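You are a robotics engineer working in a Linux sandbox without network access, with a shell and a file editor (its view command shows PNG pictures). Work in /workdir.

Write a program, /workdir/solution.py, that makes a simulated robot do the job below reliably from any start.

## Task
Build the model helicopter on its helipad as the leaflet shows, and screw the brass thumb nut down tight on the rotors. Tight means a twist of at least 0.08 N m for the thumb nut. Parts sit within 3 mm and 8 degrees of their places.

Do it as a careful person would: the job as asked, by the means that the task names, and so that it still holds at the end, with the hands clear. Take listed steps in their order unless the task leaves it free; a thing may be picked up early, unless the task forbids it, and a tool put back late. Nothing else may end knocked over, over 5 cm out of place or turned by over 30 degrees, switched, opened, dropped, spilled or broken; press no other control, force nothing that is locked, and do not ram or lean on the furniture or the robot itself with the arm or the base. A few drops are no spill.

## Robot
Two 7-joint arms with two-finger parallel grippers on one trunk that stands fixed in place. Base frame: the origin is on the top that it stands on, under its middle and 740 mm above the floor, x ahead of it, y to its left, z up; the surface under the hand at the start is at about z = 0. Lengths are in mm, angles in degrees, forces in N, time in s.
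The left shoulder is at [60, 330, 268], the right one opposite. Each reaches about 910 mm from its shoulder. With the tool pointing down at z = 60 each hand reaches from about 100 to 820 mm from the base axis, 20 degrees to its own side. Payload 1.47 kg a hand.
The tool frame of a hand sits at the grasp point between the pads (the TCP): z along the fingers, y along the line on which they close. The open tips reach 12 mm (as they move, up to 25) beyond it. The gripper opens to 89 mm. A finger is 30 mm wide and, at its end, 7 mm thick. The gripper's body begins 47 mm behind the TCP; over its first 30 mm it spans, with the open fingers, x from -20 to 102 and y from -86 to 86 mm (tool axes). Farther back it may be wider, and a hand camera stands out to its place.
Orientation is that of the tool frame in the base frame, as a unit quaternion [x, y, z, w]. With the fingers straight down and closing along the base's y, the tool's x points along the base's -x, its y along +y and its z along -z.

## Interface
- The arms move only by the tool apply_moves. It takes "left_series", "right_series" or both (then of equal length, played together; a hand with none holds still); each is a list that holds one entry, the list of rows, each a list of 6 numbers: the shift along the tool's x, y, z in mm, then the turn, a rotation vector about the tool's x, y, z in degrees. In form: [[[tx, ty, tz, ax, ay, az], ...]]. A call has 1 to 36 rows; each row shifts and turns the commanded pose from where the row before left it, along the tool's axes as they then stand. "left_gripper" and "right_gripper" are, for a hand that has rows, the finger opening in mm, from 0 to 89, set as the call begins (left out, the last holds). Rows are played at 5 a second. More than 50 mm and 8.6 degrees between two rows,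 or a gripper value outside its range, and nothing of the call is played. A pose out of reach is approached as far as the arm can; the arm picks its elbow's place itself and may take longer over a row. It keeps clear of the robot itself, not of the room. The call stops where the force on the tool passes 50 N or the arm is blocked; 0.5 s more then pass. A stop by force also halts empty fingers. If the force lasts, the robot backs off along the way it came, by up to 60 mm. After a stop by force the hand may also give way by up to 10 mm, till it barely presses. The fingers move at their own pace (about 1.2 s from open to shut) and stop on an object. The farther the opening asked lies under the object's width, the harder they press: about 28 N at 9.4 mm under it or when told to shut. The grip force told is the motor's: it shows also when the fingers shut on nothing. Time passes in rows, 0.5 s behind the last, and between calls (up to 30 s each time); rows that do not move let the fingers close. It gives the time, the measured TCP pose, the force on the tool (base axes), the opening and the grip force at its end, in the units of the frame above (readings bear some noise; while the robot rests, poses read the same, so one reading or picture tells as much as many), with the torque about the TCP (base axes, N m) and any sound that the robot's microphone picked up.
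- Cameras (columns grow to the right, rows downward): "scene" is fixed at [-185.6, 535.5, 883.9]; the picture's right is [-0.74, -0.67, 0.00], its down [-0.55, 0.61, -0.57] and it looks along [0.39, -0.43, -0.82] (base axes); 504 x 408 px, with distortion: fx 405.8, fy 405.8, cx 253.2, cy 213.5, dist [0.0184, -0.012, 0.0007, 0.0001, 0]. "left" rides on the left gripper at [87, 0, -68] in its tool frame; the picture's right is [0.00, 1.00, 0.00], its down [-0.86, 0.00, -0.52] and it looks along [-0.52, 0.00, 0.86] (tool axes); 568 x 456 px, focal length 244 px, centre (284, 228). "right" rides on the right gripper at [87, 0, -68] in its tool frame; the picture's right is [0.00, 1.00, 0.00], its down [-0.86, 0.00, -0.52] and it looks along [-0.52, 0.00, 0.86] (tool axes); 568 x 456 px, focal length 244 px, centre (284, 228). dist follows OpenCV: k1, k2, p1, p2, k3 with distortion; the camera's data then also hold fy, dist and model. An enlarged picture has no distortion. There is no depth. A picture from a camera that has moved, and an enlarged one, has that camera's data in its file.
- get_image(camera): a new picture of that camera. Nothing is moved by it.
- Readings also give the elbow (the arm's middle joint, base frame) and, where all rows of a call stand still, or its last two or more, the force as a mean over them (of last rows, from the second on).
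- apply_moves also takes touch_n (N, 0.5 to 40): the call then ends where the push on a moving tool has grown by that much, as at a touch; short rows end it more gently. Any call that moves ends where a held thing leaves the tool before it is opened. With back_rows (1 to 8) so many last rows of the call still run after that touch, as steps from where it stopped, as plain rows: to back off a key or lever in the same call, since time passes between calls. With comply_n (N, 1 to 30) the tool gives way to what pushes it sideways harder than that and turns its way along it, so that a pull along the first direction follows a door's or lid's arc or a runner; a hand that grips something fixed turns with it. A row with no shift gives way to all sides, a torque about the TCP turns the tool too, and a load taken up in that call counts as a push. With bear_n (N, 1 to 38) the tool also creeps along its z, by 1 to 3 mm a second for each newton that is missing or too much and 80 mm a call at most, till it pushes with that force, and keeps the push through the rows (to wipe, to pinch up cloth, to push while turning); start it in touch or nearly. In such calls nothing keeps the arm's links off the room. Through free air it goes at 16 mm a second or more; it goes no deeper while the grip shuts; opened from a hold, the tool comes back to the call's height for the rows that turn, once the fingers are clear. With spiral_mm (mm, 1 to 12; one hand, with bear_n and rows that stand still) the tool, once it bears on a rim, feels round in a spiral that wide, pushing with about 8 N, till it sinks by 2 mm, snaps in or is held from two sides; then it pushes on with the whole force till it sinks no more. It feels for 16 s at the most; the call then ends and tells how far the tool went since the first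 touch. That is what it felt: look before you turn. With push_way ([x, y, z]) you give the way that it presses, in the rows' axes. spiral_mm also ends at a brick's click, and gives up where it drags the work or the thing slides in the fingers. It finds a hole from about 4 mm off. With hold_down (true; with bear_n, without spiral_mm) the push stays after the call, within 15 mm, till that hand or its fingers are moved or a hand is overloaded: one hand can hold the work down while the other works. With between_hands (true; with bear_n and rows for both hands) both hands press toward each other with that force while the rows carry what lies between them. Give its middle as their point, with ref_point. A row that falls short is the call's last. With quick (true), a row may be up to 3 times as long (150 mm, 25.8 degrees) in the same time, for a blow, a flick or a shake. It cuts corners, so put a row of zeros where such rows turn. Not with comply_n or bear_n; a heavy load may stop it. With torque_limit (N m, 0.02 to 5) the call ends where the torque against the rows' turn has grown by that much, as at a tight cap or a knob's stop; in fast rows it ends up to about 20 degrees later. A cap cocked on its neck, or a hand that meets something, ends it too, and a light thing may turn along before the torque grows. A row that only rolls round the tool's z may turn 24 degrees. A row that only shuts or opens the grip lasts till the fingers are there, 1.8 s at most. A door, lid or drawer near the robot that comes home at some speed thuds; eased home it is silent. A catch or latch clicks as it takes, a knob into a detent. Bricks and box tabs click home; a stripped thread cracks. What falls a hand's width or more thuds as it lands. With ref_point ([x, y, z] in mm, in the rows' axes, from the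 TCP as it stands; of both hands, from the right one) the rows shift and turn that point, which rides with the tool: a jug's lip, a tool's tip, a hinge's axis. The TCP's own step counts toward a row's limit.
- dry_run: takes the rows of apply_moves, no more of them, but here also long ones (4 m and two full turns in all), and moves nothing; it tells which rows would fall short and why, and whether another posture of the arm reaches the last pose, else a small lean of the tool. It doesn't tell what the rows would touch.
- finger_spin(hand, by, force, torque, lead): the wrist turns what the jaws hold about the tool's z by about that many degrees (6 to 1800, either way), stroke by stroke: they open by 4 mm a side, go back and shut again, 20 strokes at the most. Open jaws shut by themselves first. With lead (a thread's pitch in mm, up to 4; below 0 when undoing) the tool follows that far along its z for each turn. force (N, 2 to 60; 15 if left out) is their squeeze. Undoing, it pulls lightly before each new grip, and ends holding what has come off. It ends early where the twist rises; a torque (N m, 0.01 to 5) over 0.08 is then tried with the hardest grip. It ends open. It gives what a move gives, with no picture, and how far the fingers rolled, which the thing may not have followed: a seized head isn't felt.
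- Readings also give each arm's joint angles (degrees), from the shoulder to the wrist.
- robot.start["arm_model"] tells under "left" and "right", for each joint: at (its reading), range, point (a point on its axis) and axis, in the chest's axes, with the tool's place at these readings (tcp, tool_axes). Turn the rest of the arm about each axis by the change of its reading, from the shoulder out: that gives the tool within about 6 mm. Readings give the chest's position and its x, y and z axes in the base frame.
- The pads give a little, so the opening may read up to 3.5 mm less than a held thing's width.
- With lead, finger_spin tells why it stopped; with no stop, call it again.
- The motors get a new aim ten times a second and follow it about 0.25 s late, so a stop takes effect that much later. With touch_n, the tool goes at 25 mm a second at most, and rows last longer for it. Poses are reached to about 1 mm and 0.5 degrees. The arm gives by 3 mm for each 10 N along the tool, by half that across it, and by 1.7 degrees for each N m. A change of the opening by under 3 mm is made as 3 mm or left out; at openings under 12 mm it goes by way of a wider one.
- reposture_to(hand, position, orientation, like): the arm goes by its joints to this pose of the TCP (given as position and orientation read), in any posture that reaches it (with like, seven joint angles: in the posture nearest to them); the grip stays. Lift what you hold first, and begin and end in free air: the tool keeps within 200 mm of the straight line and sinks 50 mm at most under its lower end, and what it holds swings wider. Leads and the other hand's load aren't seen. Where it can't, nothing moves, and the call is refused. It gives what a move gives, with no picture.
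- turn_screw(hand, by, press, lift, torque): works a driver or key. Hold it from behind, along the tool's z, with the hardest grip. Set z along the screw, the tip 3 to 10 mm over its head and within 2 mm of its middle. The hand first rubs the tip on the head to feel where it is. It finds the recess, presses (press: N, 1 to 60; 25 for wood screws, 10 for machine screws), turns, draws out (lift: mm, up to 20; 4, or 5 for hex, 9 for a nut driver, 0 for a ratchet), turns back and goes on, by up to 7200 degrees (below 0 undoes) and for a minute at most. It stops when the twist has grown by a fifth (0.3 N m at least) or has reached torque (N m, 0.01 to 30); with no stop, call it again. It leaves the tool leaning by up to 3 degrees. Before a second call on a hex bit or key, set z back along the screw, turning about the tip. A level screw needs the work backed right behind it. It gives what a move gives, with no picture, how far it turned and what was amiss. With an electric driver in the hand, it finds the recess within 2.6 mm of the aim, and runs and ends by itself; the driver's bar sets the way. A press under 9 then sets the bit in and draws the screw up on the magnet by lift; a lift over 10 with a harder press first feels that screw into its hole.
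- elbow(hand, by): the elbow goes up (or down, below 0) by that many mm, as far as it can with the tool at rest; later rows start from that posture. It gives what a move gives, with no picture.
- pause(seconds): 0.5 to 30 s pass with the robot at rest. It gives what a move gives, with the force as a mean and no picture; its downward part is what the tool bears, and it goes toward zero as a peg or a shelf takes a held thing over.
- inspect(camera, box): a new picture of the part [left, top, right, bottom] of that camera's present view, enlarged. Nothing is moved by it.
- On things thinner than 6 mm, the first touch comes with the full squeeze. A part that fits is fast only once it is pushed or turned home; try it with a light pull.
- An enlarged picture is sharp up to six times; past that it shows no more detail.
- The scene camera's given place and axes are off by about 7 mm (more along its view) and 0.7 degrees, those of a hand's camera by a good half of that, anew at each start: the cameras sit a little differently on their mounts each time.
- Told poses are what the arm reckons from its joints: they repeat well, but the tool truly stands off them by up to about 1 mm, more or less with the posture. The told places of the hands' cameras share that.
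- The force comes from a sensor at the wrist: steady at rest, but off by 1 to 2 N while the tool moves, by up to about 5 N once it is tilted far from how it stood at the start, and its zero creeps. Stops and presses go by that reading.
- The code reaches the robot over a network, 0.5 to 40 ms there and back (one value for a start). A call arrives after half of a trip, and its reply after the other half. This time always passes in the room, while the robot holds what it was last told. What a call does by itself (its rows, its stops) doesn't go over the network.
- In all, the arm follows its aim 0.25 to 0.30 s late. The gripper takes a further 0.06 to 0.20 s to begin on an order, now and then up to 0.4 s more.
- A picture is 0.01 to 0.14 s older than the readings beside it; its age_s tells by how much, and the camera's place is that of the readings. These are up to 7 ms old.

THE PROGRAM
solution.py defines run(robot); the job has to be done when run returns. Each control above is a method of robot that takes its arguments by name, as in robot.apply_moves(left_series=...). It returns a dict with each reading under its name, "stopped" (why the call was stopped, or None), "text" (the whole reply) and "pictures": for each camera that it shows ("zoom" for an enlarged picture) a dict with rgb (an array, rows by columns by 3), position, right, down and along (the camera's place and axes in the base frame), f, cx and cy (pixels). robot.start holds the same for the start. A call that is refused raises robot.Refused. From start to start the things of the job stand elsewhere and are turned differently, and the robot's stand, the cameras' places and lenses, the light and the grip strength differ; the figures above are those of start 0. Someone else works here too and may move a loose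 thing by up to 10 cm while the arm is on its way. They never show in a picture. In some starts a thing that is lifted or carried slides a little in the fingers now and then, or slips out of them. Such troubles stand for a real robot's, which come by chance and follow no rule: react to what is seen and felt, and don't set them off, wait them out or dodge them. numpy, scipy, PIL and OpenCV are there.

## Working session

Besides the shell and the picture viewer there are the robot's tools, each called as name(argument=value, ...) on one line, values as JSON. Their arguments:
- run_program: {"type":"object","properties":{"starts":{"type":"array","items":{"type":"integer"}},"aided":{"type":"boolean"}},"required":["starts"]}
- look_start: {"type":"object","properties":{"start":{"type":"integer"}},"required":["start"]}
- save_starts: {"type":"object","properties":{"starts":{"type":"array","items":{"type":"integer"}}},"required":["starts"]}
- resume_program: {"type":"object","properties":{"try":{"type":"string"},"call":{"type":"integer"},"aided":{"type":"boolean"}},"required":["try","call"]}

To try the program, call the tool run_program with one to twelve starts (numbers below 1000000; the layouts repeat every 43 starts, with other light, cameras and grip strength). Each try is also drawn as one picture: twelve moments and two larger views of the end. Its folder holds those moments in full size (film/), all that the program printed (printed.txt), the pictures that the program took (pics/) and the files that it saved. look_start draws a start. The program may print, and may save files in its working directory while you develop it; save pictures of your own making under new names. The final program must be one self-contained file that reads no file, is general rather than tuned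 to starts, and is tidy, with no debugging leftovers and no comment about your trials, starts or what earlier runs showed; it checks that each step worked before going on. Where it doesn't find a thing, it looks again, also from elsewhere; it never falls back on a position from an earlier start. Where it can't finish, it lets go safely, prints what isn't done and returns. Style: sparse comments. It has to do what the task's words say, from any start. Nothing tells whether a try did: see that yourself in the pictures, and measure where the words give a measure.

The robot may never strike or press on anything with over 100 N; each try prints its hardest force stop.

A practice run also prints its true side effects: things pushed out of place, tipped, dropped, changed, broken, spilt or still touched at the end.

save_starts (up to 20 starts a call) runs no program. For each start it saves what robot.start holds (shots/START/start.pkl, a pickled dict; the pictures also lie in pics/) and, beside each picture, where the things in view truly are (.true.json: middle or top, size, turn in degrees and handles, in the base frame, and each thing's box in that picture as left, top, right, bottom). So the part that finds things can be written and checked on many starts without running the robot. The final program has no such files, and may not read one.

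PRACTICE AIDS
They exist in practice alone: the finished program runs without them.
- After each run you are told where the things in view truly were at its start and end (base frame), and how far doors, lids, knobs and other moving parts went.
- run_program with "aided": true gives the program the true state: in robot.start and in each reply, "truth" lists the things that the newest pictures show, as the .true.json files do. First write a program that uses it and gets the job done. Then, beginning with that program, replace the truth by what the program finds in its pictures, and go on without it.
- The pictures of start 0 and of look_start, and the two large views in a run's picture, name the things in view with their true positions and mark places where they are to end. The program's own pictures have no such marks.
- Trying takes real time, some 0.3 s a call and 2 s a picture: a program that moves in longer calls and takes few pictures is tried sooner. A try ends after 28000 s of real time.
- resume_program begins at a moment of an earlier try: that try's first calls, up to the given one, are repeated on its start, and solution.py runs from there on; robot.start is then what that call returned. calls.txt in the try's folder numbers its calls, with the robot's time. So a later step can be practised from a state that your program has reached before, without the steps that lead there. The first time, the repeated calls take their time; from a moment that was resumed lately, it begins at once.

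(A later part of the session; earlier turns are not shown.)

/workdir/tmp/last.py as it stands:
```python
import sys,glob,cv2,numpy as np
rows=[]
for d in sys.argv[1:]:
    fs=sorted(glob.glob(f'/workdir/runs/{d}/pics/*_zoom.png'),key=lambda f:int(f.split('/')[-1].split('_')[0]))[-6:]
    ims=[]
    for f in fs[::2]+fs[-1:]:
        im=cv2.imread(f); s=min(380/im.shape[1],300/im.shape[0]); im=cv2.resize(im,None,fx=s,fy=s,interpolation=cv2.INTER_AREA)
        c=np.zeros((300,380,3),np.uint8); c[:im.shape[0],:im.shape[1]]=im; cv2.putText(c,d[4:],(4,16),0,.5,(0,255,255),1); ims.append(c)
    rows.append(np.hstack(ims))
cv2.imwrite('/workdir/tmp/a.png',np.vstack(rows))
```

run_program(starts=[5019,5020,5021,5022,5023,5024,5025,5026,5027,5028,5029,5030])

```text
start 5019: the program ran to its end; ended at 733 s after 467 calls; force stops 0; side effects: none; picture: runs/059_start5019/film.png
truly, at the start (base frame, mm): helipad middle [207.0, 95.0, 37.0], turned -113.0 degrees; landing gear middle [206.0, 406.0, 16.0], turned 77.0 degrees; cabin middle [302.0, 495.0, 63.0], turned 84.0 degrees; canopy middle [360.0, -279.0, 17.0], turned -87.0 degrees; tail boom middle [418.0, 442.0, 22.0], turned 65.0 degrees; tail fin middle [208.0, -174.0, 25.0], turned 93.0 degrees; engine cowl middle [315.0, -197.0, 16.0], turned -177.0 degrees; rotor middle [386.0, 140.0, 15.0], turned -86.0 degrees; rotor middle [351.0, -80.0, 15.0], turned -170.0 degrees; rotor spacer middle [289.0, 399.0, 14.0], turned 36.0 degrees; thumb nut middle [480.0, -172.0, 15.0], turned -61.0 degrees; helicopter leaflet middle [610.0, 100.0, 133.0], turned -92.0 degrees; helicopter project board middle [322.0, 116.0, 6.0], turned -86.0 degrees
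truly, at the end (base frame, mm): helipad middle [207.0, 95.0, 37.0], turned -113.0 degrees; landing gear middle [188.0, 49.0, 34.0], turned 67.0 degrees; cabin middle [187.0, 46.0, 96.0], turned -112.0 degrees; canopy middle [169.0, 2.0, 69.0], turned -112.0 degrees; tail boom middle [226.0, 140.0, 77.0], turned -114.0 degrees; tail fin middle [248.0, 189.0, 97.0], turned -113.0 degrees; engine cowl middle [189.0, 52.0, 91.0], turned -112.0 degrees; rotor middle [188.0, 48.0, 106.0], turned 67.0 degrees; rotor middle [188.0, 48.0, 132.0], turned -113.0 degrees; rotor spacer middle [188.0, 48.0, 119.0], turned -134.0 degrees; thumb nut middle [188.0, 48.0, 146.0], turned 9.0 degrees
The helicopter is built and its nut is tight.

start 5020: the program ran to its end; ended at 788 s after 504 calls; force stops 0; side effects: none; picture: runs/059_start5020/film.png
truly, at the start (base frame, mm): helipad middle [279.0, -67.0, 37.0], turned 76.0 degrees; landing gear middle [213.0, 255.0, 16.0], turned -88.0 degrees; cabin middle [321.0, 324.0, 63.0], turned 90.0 degrees; canopy middle [299.0, -444.0, 16.0], turned -13.0 degrees; tail boom middle [468.0, 230.0, 20.0], turned -24.0 degrees; tail fin middle [253.0, -391.0, 25.0], turned -122.0 degrees; engine cowl middle [353.0, -244.0, 16.0], turned 177.0 degrees; rotor middle [390.0, -27.0, 15.0], turned -91.0 degrees; rotor middle [364.0, -391.0, 15.0], turned 78.0 degrees; rotor spacer middle [393.0, 118.0, 14.0], turned -109.0 degrees; thumb nut middle [443.0, -252.0, 15.0], turned 91.0 degrees; helicopter leaflet middle [605.0, -65.0, 133.0], turned -93.0 degrees; helicopter project board middle [325.0, -46.0, 6.0], turned -91.0 degrees
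truly, at the end (base frame, mm): helipad middle [279.0, -67.0, 37.0], turned 76.0 degrees; landing gear middle [291.0, -19.0, 34.0], turned 75.0 degrees; cabin middle [292.0, -16.0, 96.0], turned 77.0 degrees; canopy middle [302.0, 29.0, 70.0], turned 77.0 degrees; tail boom middle [267.0, -115.0, 77.0], turned 75.0 degrees; tail fin middle [253.0, -167.0, 97.0], turned 76.0 degrees; engine cowl middle [291.0, -23.0, 91.0], turned 76.0 degrees; rotor middle [291.0, -19.0, 106.0], turned -104.0 degrees; rotor middle [291.0, -19.0, 132.0], turned -101.0 degrees; rotor spacer middle [291.0, -19.0, 119.0], turned 10.0 degrees; thumb nut middle [291.0, -19.0, 146.0], turned 178.0 degrees
The helicopter is built and its nut is tight.

start 5021: the program ran to its end; ended at 783 s after 535 calls; force stops 0; side effects: none; picture: runs/059_start5021/film.png
truly, at the start (base frame, mm): helipad middle [196.0, 41.0, 35.0], turned -41.0 degrees; landing gear middle [208.0, 306.0, 16.0], turned 31.0 degrees; cabin middle [301.0, 366.0, 63.0], turned -89.0 degrees; canopy middle [299.0, -325.0, 19.0], turned 141.0 degrees; tail boom middle [444.0, 402.0, 20.0], turned -78.0 degrees; tail fin middle [264.0, -141.0, 25.0], turned -52.0 degrees; engine cowl middle [337.0, -176.0, 16.0], turned 76.0 degrees; rotor middle [414.0, 12.0, 15.0], turned -122.0 degrees; rotor middle [409.0, -241.0, 15.0], turned 95.0 degrees; rotor spacer middle [221.0, 423.0, 14.0], turned 176.0 degrees; thumb nut middle [458.0, -190.0, 15.0], turned -159.0 degrees; helicopter leaflet middle [606.0, 37.0, 133.0], turned -93.0 degrees; helicopter project board middle [329.0, 64.0, 6.0], turned -89.0 degrees
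truly, at the end (base frame, mm): helipad middle [195.0, 41.0, 35.0], turned -41.0 degrees; landing gear middle [233.0, 9.0, 33.0], turned 139.0 degrees; cabin middle [233.0, 7.0, 95.0], turned -40.0 degrees; canopy middle [270.0, -23.0, 70.0], turned -40.0 degrees; tail boom middle [156.0, 73.0, 74.0], turned -41.0 degrees; tail fin middle [115.0, 109.0, 92.0], turned -41.0 degrees; engine cowl middle [227.0, 11.0, 90.0], turned -40.0 degrees; rotor middle [230.0, 9.0, 105.0], turned -38.0 degrees; rotor middle [229.0, 9.0, 131.0], turned 142.0 degrees; thumb nut middle [229.0, 9.0, 145.0], turned 169.0 degrees
the second rotor isn't where it was; trying again
The helicopter is built and its nut is tight.

start 5022: the program ran to its end; ended at 868 s after 588 calls; force stops 0; side effects: none; picture: runs/059_start5022/film.png
truly, at the start (base frame, mm): helipad middle [177.0, -87.0, 37.0], turned 67.0 degrees; landing gear middle [180.0, 237.0, 16.0], turned 36.0 degrees; cabin middle [281.0, 292.0, 63.0], turned -97.0 degrees; canopy middle [229.0, -437.0, 21.0], turned 168.0 degrees; tail boom middle [387.0, 281.0, 21.0], turned -75.0 degrees; tail fin middle [158.0, -488.0, 6.0], turned -23.0 degrees; rotor middle [405.0, -111.0, 15.0], turned -83.0 degrees; rotor middle [348.0, -325.0, 15.0], turned -91.0 degrees; rotor spacer middle [191.0, 141.0, 14.0], turned -2.0 degrees; thumb nut middle [392.0, -278.0, 15.0], turned -54.0 degrees; helicopter leaflet middle [561.0, -117.0, 133.0], turned -90.0 degrees; helicopter project board middle [289.0, -83.0, 6.0], turned -91.0 degrees
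truly, at the end (base frame, mm): helipad middle [177.0, -87.0, 37.0], turned 66.0 degrees; landing gear middle [197.0, -41.0, 34.0], turned 67.0 degrees; cabin middle [198.0, -38.0, 96.0], turned 68.0 degrees; canopy middle [216.0, 5.0, 70.0], turned 68.0 degrees; tail boom middle [157.0, -132.0, 77.0], turned 66.0 degrees; tail fin middle [135.0, -181.0, 97.0], turned 66.0 degrees; engine cowl middle [195.0, -45.0, 91.0], turned 68.0 degrees; rotor middle [196.0, -41.0, 106.0], turned 68.0 degrees; rotor middle [197.0, -41.0, 132.0], turned 68.0 degrees; rotor spacer middle [197.0, -41.0, 119.0], turned 24.0 degrees; thumb nut middle [197.0, -41.0, 146.0], turned 55.0 degrees
the canopy isn't where it was; trying again
The helicopter is built and its nut is tight.

start 5023: the program ran to its end; ended at 872 s after 577 calls; force stops 0; side effects: none; picture: runs/059_start5023/film.png
truly, at the start (base frame, mm): helipad middle [248.0, -73.0, 37.0], turned -86.0 degrees; landing gear middle [212.0, 130.0, 16.0], turned -86.0 degrees; cabin middle [302.0, 301.0, 63.0], turned -161.0 degrees; canopy middle [277.0, -444.0, 21.0], turned -60.0 degrees; tail boom middle [394.0, 219.0, 20.0], turned 10.0 degrees; tail fin middle [198.0, -377.0, 25.0], turned 173.0 degrees; engine cowl middle [344.0, -196.0, 16.0], turned 98.0 degrees; rotor middle [403.0, -29.0, 15.0], turned -118.0 degrees; rotor middle [411.0, -363.0, 15.0], turned -101.0 degrees; rotor spacer middle [208.0, 222.0, 14.0], turned 119.0 degrees; thumb nut middle [307.0, -392.0, 15.0], turned -175.0 degrees; helicopter leaflet middle [600.0, -76.0, 133.0], turned -91.0 degrees; helicopter project board middle [316.0, -68.0, 6.0], turned -86.0 degrees
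truly, at the end (base frame, mm): helipad middle [248.0, -73.0, 37.0], turned -86.0 degrees; landing gear middle [252.0, -123.0, 34.0], turned 94.0 degrees; cabin middle [252.0, -125.0, 96.0], turned -85.0 degrees; canopy middle [256.0, -172.0, 70.0], turned -85.0 degrees; tail boom middle [244.0, -24.0, 77.0], turned -87.0 degrees; tail fin middle [241.0, 30.0, 97.0], turned -86.0 degrees; engine cowl middle [251.0, -118.0, 91.0], turned -85.0 degrees; rotor middle [252.0, -123.0, 106.0], turned 95.0 degrees; rotor middle [252.0, -123.0, 132.0], turned 96.0 degrees; rotor spacer middle [252.0, -123.0, 119.0], turned -85.0 degrees; thumb nut middle [251.0, -122.0, 146.0], turned 144.0 degrees
the rotor isn't where it was; trying again
the right arm was stopped: stopped (right hand): the held thing left the tool; trying again
The helicopter is built and its nut is tight.

start 5024: the program ran to its end; ended at 803 s after 504 calls; force stops 0; side effects: none; picture: runs/059_start5024/film.png
truly, at the start (base frame, mm): helipad middle [202.0, -24.0, 37.0], turned 100.0 degrees; landing gear middle [156.0, 204.0, 16.0], turned -176.0 degrees; cabin middle [304.0, 201.0, 63.0], turned -37.0 degrees; canopy middle [218.0, -321.0, 21.0], turned 179.0 degrees; tail boom middle [381.0, 358.0, 20.0], turned 34.0 degrees; tail fin middle [242.0, -374.0, 25.0], turned -5.0 degrees; engine cowl middle [407.0, -8.0, 16.0], turned -26.0 degrees; rotor middle [350.0, 25.0, 15.0], turned -90.0 degrees; rotor middle [400.0, -301.0, 15.0], turned 76.0 degrees; rotor spacer middle [159.0, 283.0, 14.0], turned -35.0 degrees; thumb nut middle [314.0, -127.0, 15.0], turned -134.0 degrees; helicopter leaflet middle [555.0, 5.0, 133.0], turned -90.0 degrees; helicopter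 project board middle [285.0, 5.0, 6.0], turned -90.0 degrees
truly, at the end (base frame, mm): helipad middle [202.0, -24.0, 37.0], turned 100.0 degrees; landing gear middle [193.0, 25.0, 34.0], turned -80.0 degrees; cabin middle [192.0, 28.0, 96.0], turned 101.0 degrees; canopy middle [183.0, 74.0, 70.0], turned 102.0 degrees; tail boom middle [212.0, -72.0, 77.0], turned 101.0 degrees; tail fin middle [222.0, -125.0, 97.0], turned 101.0 degrees; engine cowl middle [194.0, 22.0, 91.0], turned 101.0 degrees; rotor middle [193.0, 25.0, 106.0], turned 101.0 degrees; rotor middle [193.0, 25.0, 132.0], turned 103.0 degrees; thumb nut middle [193.0, 25.0, 146.0], turned -34.0 degrees
the rotor isn't where it was; trying again
The helicopter is built and its nut is tight.

start 5025: the program ran to its end; ended at 1044 s after 695 calls; force stops 0; side effects: none; picture: runs/059_start5025/film.png
truly, at the start (base frame, mm): helipad middle [257.0, 3.0, 37.0], turned -87.0 degrees; landing gear middle [211.0, 296.0, 16.0], turned -95.0 degrees; cabin middle [327.0, 228.0, 63.0], turned 95.0 degrees; canopy middle [303.0, -378.0, 20.0], turned 51.0 degrees; tail boom middle [420.0, 321.0, 22.0], turned 121.0 degrees; tail fin middle [221.0, -414.0, 6.0], turned -48.0 degrees; engine cowl middle [452.0, -275.0, 16.0], turned 107.0 degrees; rotor middle [389.0, 31.0, 15.0], turned -87.0 degrees; rotor middle [379.0, -319.0, 15.0], turned -71.0 degrees; rotor spacer middle [393.0, 194.0, 14.0], turned 126.0 degrees; thumb nut middle [461.0, -29.0, 15.0], turned -29.0 degrees; helicopter leaflet middle [612.0, 12.0, 133.0], turned -90.0 degrees; helicopter project board middle [325.0, 7.0, 6.0], turned -87.0 degrees
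truly, at the end (base frame, mm): helipad middle [257.0, 3.0, 37.0], turned -87.0 degrees; landing gear middle [260.0, -47.0, 34.0], turned 93.0 degrees; cabin middle [260.0, -49.0, 96.0], turned -86.0 degrees; canopy middle [264.0, -96.0, 70.0], turned -85.0 degrees; tail boom middle [254.0, 52.0, 77.0], turned -88.0 degrees; tail fin middle [252.0, 106.0, 97.0], turned -88.0 degrees; engine cowl middle [259.0, -42.0, 91.0], turned -86.0 degrees; rotor middle [260.0, -46.0, 106.0], turned -86.0 degrees; rotor middle [260.0, -46.0, 132.0], turned -87.0 degrees; rotor spacer middle [260.0, -46.0, 119.0], turned 176.0 degrees; thumb nut middle [260.0, -46.0, 146.0], turned -105.0 degrees
the canopy didn't come up with the hand; trying again
the canopy isn't in the fingers as meant; trying again
the canopy isn't in the fingers as meant; trying again
the right hand was held up: stopped in row 3 (right hand): the held thing left the tool; trying again
The helicopter is built and its nut is tight.

start 5026: the program ran to its end; ended at 835 s after 585 calls; force stops 0; side effects: none; picture: runs/059_start5026/film.png
truly, at the start (base frame, mm): helipad middle [267.0, -45.0, 37.0], turned -90.0 degrees; landing gear middle [438.0, 299.0, 16.0], turned -107.0 degrees; cabin middle [318.0, 305.0, 63.0], turned -173.0 degrees; canopy middle [203.0, -351.0, 21.0], turned -42.0 degrees; tail boom middle [474.0, 202.0, 20.0], turned -179.0 degrees; tail fin middle [265.0, -211.0, 25.0], turned -165.0 degrees; engine cowl middle [312.0, -302.0, 16.0], turned 14.0 degrees; rotor middle [431.0, -157.0, 15.0], turned -75.0 degrees; rotor middle [483.0, -340.0, 14.0], turned 172.0 degrees; rotor spacer middle [382.0, 65.0, 14.0], turned 19.0 degrees; thumb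 nut middle [310.0, -366.0, 15.0], turned 75.0 degrees; helicopter leaflet middle [591.0, -64.0, 133.0], turned -91.0 degrees; helicopter project board middle [335.0, -45.0, 6.0], turned -90.0 degrees
truly, at the end (base frame, mm): helipad middle [267.0, -45.0, 37.0], turned -90.0 degrees; landing gear middle [267.0, -95.0, 34.0], turned -90.0 degrees; cabin middle [267.0, -98.0, 96.0], turned -89.0 degrees; canopy middle [268.0, -145.0, 70.0], turned -89.0 degrees; tail boom middle [267.0, 4.0, 77.0], turned -90.0 degrees; tail fin middle [267.0, 58.0, 97.0], turned -90.0 degrees; engine cowl middle [267.0, -92.0, 91.0], turned -89.0 degrees; rotor middle [267.0, -95.0, 106.0], turned -89.0 degrees; rotor middle [267.0, -95.0, 132.0], turned -88.0 degrees; rotor spacer middle [267.0, -95.0, 119.0], turned 94.0 degrees; thumb nut middle [267.0, -95.0, 146.0], turned -12.0 degrees
the boom doesn't go on; trying again
the boom didn't come up with the hand; trying again
the boom isn't where it was; trying again
The helicopter is built and its nut is tight.

start 5027: the program ran to its end; ended at 853 s after 562 calls; force stops 0; side effects: none; picture: runs/059_start5027/film.png
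truly, at the start (base frame, mm): helipad middle [244.0, -17.0, 37.0], turned 132.0 degrees; landing gear middle [189.0, 233.0, 12.0], turned 114.0 degrees; cabin middle [326.0, 198.0, 63.0], turned -43.0 degrees; canopy middle [314.0, -440.0, 17.0], turned 90.0 degrees; tail boom middle [294.0, 329.0, 20.0], turned -7.0 degrees; tail fin middle [157.0, -383.0, 6.0], turned -72.0 degrees; engine cowl middle [453.0, -98.0, 16.0], turned -50.0 degrees; rotor middle [400.0, -25.0, 15.0], turned -90.0 degrees; rotor middle [396.0, -328.0, 15.0], turned 110.0 degrees; rotor spacer middle [486.0, 208.0, 6.0], turned -48.0 degrees; thumb nut middle [450.0, -159.0, 15.0], turned -66.0 degrees; helicopter leaflet middle [609.0, -80.0, 133.0], turned -92.0 degrees; helicopter project board middle [335.0, -45.0, 6.0], turned -90.0 degrees
truly, at the end (base frame, mm): helipad middle [243.0, -17.0, 37.0], turned 132.0 degrees; landing gear middle [210.0, 20.0, 33.0], turned -48.0 degrees; cabin middle [208.0, 22.0, 96.0], turned 133.0 degrees; canopy middle [176.0, 56.0, 69.0], turned 133.0 degrees; tail boom middle [277.0, -53.0, 77.0], turned 132.0 degrees; tail fin middle [313.0, -93.0, 97.0], turned 132.0 degrees; engine cowl middle [213.0, 17.0, 91.0], turned 133.0 degrees; rotor middle [210.0, 20.0, 106.0], turned -47.0 degrees; rotor middle [210.0, 20.0, 132.0], turned -46.0 degrees; rotor spacer middle [210.0, 20.0, 119.0], turned -95.0 degrees; thumb nut middle [210.0, 20.0, 146.0], turned 67.0 degrees
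The helicopter is built and its nut is tight.

start 5028: the program ran to its end; ended at 966 s after 624 calls; force stops 0; side effects: none; picture: runs/059_start5028/film.png
truly, at the start (base frame, mm): helipad middle [261.0, -13.0, 37.0], turned -88.0 degrees; landing gear middle [184.0, 274.0, 16.0], turned -159.0 degrees; cabin middle [330.0, 224.0, 63.0], turned -94.0 degrees; canopy middle [255.0, -289.0, 21.0], turned 173.0 degrees; tail boom middle [447.0, 281.0, 20.0], turned 13.0 degrees; tail fin middle [168.0, -335.0, 6.0], turned 74.0 degrees; engine cowl middle [345.0, -207.0, 16.0], turned -175.0 degrees; rotor middle [388.0, 43.0, 15.0], turned -116.0 degrees; rotor middle [402.0, -248.0, 15.0], turned -88.0 degrees; rotor spacer middle [234.0, 352.0, 14.0], turned -128.0 degrees; thumb nut middle [354.0, -326.0, 15.0], turned -144.0 degrees; helicopter leaflet middle [602.0, -8.0, 133.0], turned -91.0 degrees; helicopter project board middle [329.0, -10.0, 6.0], turned -88.0 degrees
truly, at the end (base frame, mm): helipad middle [262.0, -12.0, 37.0], turned -88.0 degrees; landing gear middle [263.0, -63.0, 34.0], turned -88.0 degrees; cabin middle [263.0, -65.0, 96.0], turned -87.0 degrees; canopy middle [266.0, -112.0, 70.0], turned -87.0 degrees; tail boom middle [260.0, 37.0, 77.0], turned -89.0 degrees; tail fin middle [259.0, 91.0, 97.0], turned -88.0 degrees; engine cowl middle [263.0, -58.0, 91.0], turned -87.0 degrees; rotor middle [263.0, -62.0, 106.0], turned -87.0 degrees; rotor middle [263.0, -62.0, 132.0], turned -87.0 degrees; rotor spacer middle [263.0, -62.0, 119.0], turned -6.0 degrees; thumb nut middle [263.0, -62.0, 146.0], turned 124.0 degrees
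the left arm was stopped: stopped (left hand): the held thing left the tool; trying again
The helicopter is built and its nut is tight.

start 5029: the program ran to its end; ended at 906 s after 588 calls; force stops 0; side effects: none; picture: runs/059_start5029/film.png
truly, at the start (base frame, mm): helipad middle [267.0, 55.0, 37.0], turned -90.0 degrees; cabin middle [350.0, 326.0, 63.0], turned 109.0 degrees; canopy middle [217.0, -288.0, 21.0], turned -128.0 degrees; tail boom middle [486.0, 379.0, 17.0], turned 101.0 degrees; tail fin middle [307.0, -324.0, 25.0], turned 1.0 degrees; engine cowl middle [409.0, -105.0, 16.0], turned 175.0 degrees; rotor middle [423.0, 37.0, 15.0], turned 101.0 degrees; rotor middle [495.0, -228.0, 7.0], turned 172.0 degrees; rotor spacer middle [414.0, 167.0, 14.0], turned -108.0 degrees; thumb nut middle [359.0, -48.0, 15.0], turned -64.0 degrees; helicopter leaflet middle [604.0, 49.0, 133.0], turned -90.0 degrees; helicopter project board middle [335.0, 55.0, 6.0], turned -90.0 degrees
truly, at the end (base frame, mm): helipad middle [267.0, 55.0, 37.0], turned -90.0 degrees; landing gear middle [267.0, 5.0, 34.0], turned 90.0 degrees; cabin middle [267.0, 2.0, 96.0], turned -89.0 degrees; canopy middle [268.0, -45.0, 70.0], turned -89.0 degrees; tail boom middle [267.0, 104.0, 77.0], turned -91.0 degrees; tail fin middle [268.0, 158.0, 97.0], turned -91.0 degrees; engine cowl middle [267.0, 9.0, 91.0], turned -89.0 degrees; rotor middle [267.0, 5.0, 106.0], turned -89.0 degrees; rotor middle [267.0, 5.0, 132.0], turned 91.0 degrees; rotor spacer middle [267.0, 5.0, 119.0], turned -121.0 degrees; thumb nut middle [267.0, 5.0, 146.0], turned -120.0 degrees
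the left arm was stopped: stopped (left hand): the held thing left the tool; trying again
the canopy isn't where it was; trying again
the rotor didn't come up with the hand; trying again
The helicopter is built and its nut is tight.

start 5030: the program ran to its end; ended at 1014 s after 657 calls; force stops 0; side effects: none; picture: runs/059_start5030/film.png
truly, at the start (base frame, mm): helipad middle [134.0, 94.0, 34.0], turned -84.0 degrees; landing gear middle [195.0, 310.0, 16.0], turned -90.0 degrees; canopy middle [169.0, -153.0, 21.0], turned 96.0 degrees; tail boom middle [354.0, 398.0, 20.0], turned -106.0 degrees; tail fin middle [181.0, -237.0, 25.0], turned 113.0 degrees; engine cowl middle [416.0, -30.0, 16.0], turned 66.0 degrees; rotor middle [311.0, 147.0, 15.0], turned 90.0 degrees; rotor middle [378.0, -238.0, 15.0], turned 59.0 degrees; rotor spacer middle [441.0, 241.0, 7.0], turned -84.0 degrees; thumb nut middle [306.0, -7.0, 15.0], turned 78.0 degrees; helicopter leaflet middle [560.0, 100.0, 133.0], turned -89.0 degrees; helicopter project board middle [285.0, 105.0, 6.0], turned -90.0 degrees
truly, at the end (base frame, mm): helipad middle [133.0, 95.0, 34.0], turned -85.0 degrees; landing gear middle [138.0, 45.0, 31.0], turned -85.0 degrees; cabin middle [132.0, 42.0, 93.0], turned -84.0 degrees; canopy middle [140.0, -5.0, 67.0], turned -84.0 degrees; tail boom middle [124.0, 143.0, 74.0], turned -84.0 degrees; tail fin middle [116.0, 197.0, 93.0], turned -84.0 degrees; engine cowl middle [132.0, 49.0, 88.0], turned -84.0 degrees; rotor middle [131.0, 45.0, 103.0], turned 98.0 degrees; rotor middle [128.0, 45.0, 129.0], turned 95.0 degrees; rotor spacer middle [129.0, 45.0, 116.0], turned -19.0 degrees; thumb nut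 middle [127.0, 45.0, 143.0], turned -9.0 degrees
the canopy isn't where it was; trying again
the canopy didn't come up with the hand; trying again
the fingers don't get round the spacer; trying again
the right arm was stopped: stopped (right hand): the held thing left the tool; trying again
The helicopter is built and its nut is tight.
```

```bash
cd /workdir; python tmp/last.py 059_start5021 059_start5024 059_start5030 058_start5009; for d in runs/05[6-9]_*; do echo "$(basename $d) slips $(grep -c "left the tool\|didn't come up\|slipped out" $d/printed.txt) moved $(grep -c "isn't where it was" $d/printed.txt) other $(grep -v "left the tool\|didn't come up\|slipped out\|isn't where it was\|is built" $d/printed.txt | grep -c .) built $(grep -c 'is built' $d/printed.txt)"; done | awk '{s+=$3; n+=($3>0); m+=($5>0); o+=($7>0); b+=$9} END{print NR,"runs; slips",s,"in",n,"; moved in",m,"; other in",o,"; built",b}'; cat runs/05[6-9]_*/printed.txt | sed 's/left\|right/X/g' | sort | uniq -c | sort -rn; cmp solution.py final_v2.py && cmp solution.py runs/059_start5030/solution.py && echo same
```

```text
36 runs; slips 23 in 13 ; moved in 13 ; other in 7 ; built 36
     36 The helicopter is built and its nut is tight.
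     13 the X arm was stopped: stopped (X hand): the held thing X the tool; trying again
      4 the canopy isn't where it was; trying again
      4 the cabin didn't come up with the hand; trying again
      3 the rotor isn't where it was; trying again
      2 the second rotor isn't where it was; trying again
      2 the canopy isn't in the fingers as meant; trying again
      2 the canopy didn't come up with the hand; trying again
      2 the boom isn't where it was; trying again
      2 the boom didn't come up with the hand; trying again
      2 the X arm can't get down there; trying again
      1 the spacer doesn't go on; trying again
      1 the rotor isn't seen in the fingers as it should be; trying again
      1 the rotor didn't come up with the hand; trying again
      1 the gear isn't where it was; trying again
      1 the fingers don't get round the spacer; trying again
      1 the fin doesn't go on; trying again
      1 the cowl isn't where it was; trying again
      1 the boom doesn't go on; trying again
      1 the X hand was held up: stopped in row 3 (X hand): the held thing X the tool; trying again
same
```

View /workdir/tmp/a.png

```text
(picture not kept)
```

```bash
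cd /workdir; sed -n 1,30p solution.py; grep -n "#" solution.py | cut -c1-150; grep -n "truth\|print(" solution.py; python -m pyflakes solution.py 2>&1 | head
```

```text
"""Builds the model helicopter on its helipad and screws the thumb nut down on the rotors.

Parts are found by fitting edge models to the hand cameras' pictures. Lengths are in mm and angles in degrees.
"""
import collections
import contextlib
import functools
import itertools

import cv2
import numpy as np
from scipy.sparse.csgraph import dijkstra
from scipy.spatial import ConvexHull
from scipy.spatial.transform import Rotation

X, Y, Z = np.eye(3)


def unit(v):
    return v / np.maximum(np.linalg.norm(v, axis=-1, keepdims=True), 1e-12)


def rot(axis, degrees=1.0):
    return Rotation.from_rotvec(np.radians(degrees) * np.asarray(axis, float)).as_matrix()


def rotvec(R):
    return np.degrees(Rotation.from_matrix(R[:3, :3]).as_rotvec())


201:# Parts are modelled upright, nose toward +x, with their underside at z = 0.
703:# The room kept, on the way through the air, in the order of Room.spare.
852:# A colour is a stretch in (log red/green, log blue/green), its width, and a range of log brightness.
860:# Each thing's telling colour, the middle and the radius of that patch.
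866:# Turned over about a line at this height, these parts look the same or nearly so.
1175:        # Grey things look blue in the shade too, so only what lies well beyond the board counts as the wall.
1200:# In the leaflet's order: each part's support, its seat on that, and how far the pins or the mast reach into it.
1207:# A grip closes along an axis on a patch that is given by its middle and half sizes.
1225:# pick is the tool's pose in the room, tool its pose on the part once the jaws are shut.
1392:        # A part that leans on the lower finger rides out on it or tips over its end, unless the board bears most of it.
1447:# Where the left camera aims for a panorama (x, y, yaw and lean); the right one mirrors it.
1450:# Shifts along and across the hand that are tried when a part doesn't start on its pins.
1452:# Shifts and turns that are tried when it catches on its way down.
1454:# These parts sit close by a wall of the cabin, and come down this far from their seats till they are past its top.
1456:# These parts' seats overhang, so that a firm push would tip what they sit on.
1538:        # Till the leaflet has been seen, a stand-in keeps the hands off the far side.
1744:        # It may have been pushed, or have rocked on the board's edge.
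1772:            if arm.holding and 10.5 < height() < depth - 2.5:  # caught on the mast's shoulder
1907:        if name == "nut" and np.linalg.norm(off[:3, 3]) < 12 and angle(off[:3, 2], Z) < 15:  # the thread has it already
2071:            except (Trouble, ValueError, LookupError, ArithmeticError) as trouble:  # a poor picture can derail a fit
2095:        with contextlib.suppress(Trouble):  # fasten looks at the rotors again
2072:                print(f"{str(trouble).split(';')[0]}; trying again")
2107:        print("The helicopter is built and its nut is tight.")
2110:        print(f"Not finished: {trouble}. Parts not on: {missing}. The nut is {'tight' if job.tight else 'not tight'}.")
python3.13: No module named pyflakes
```

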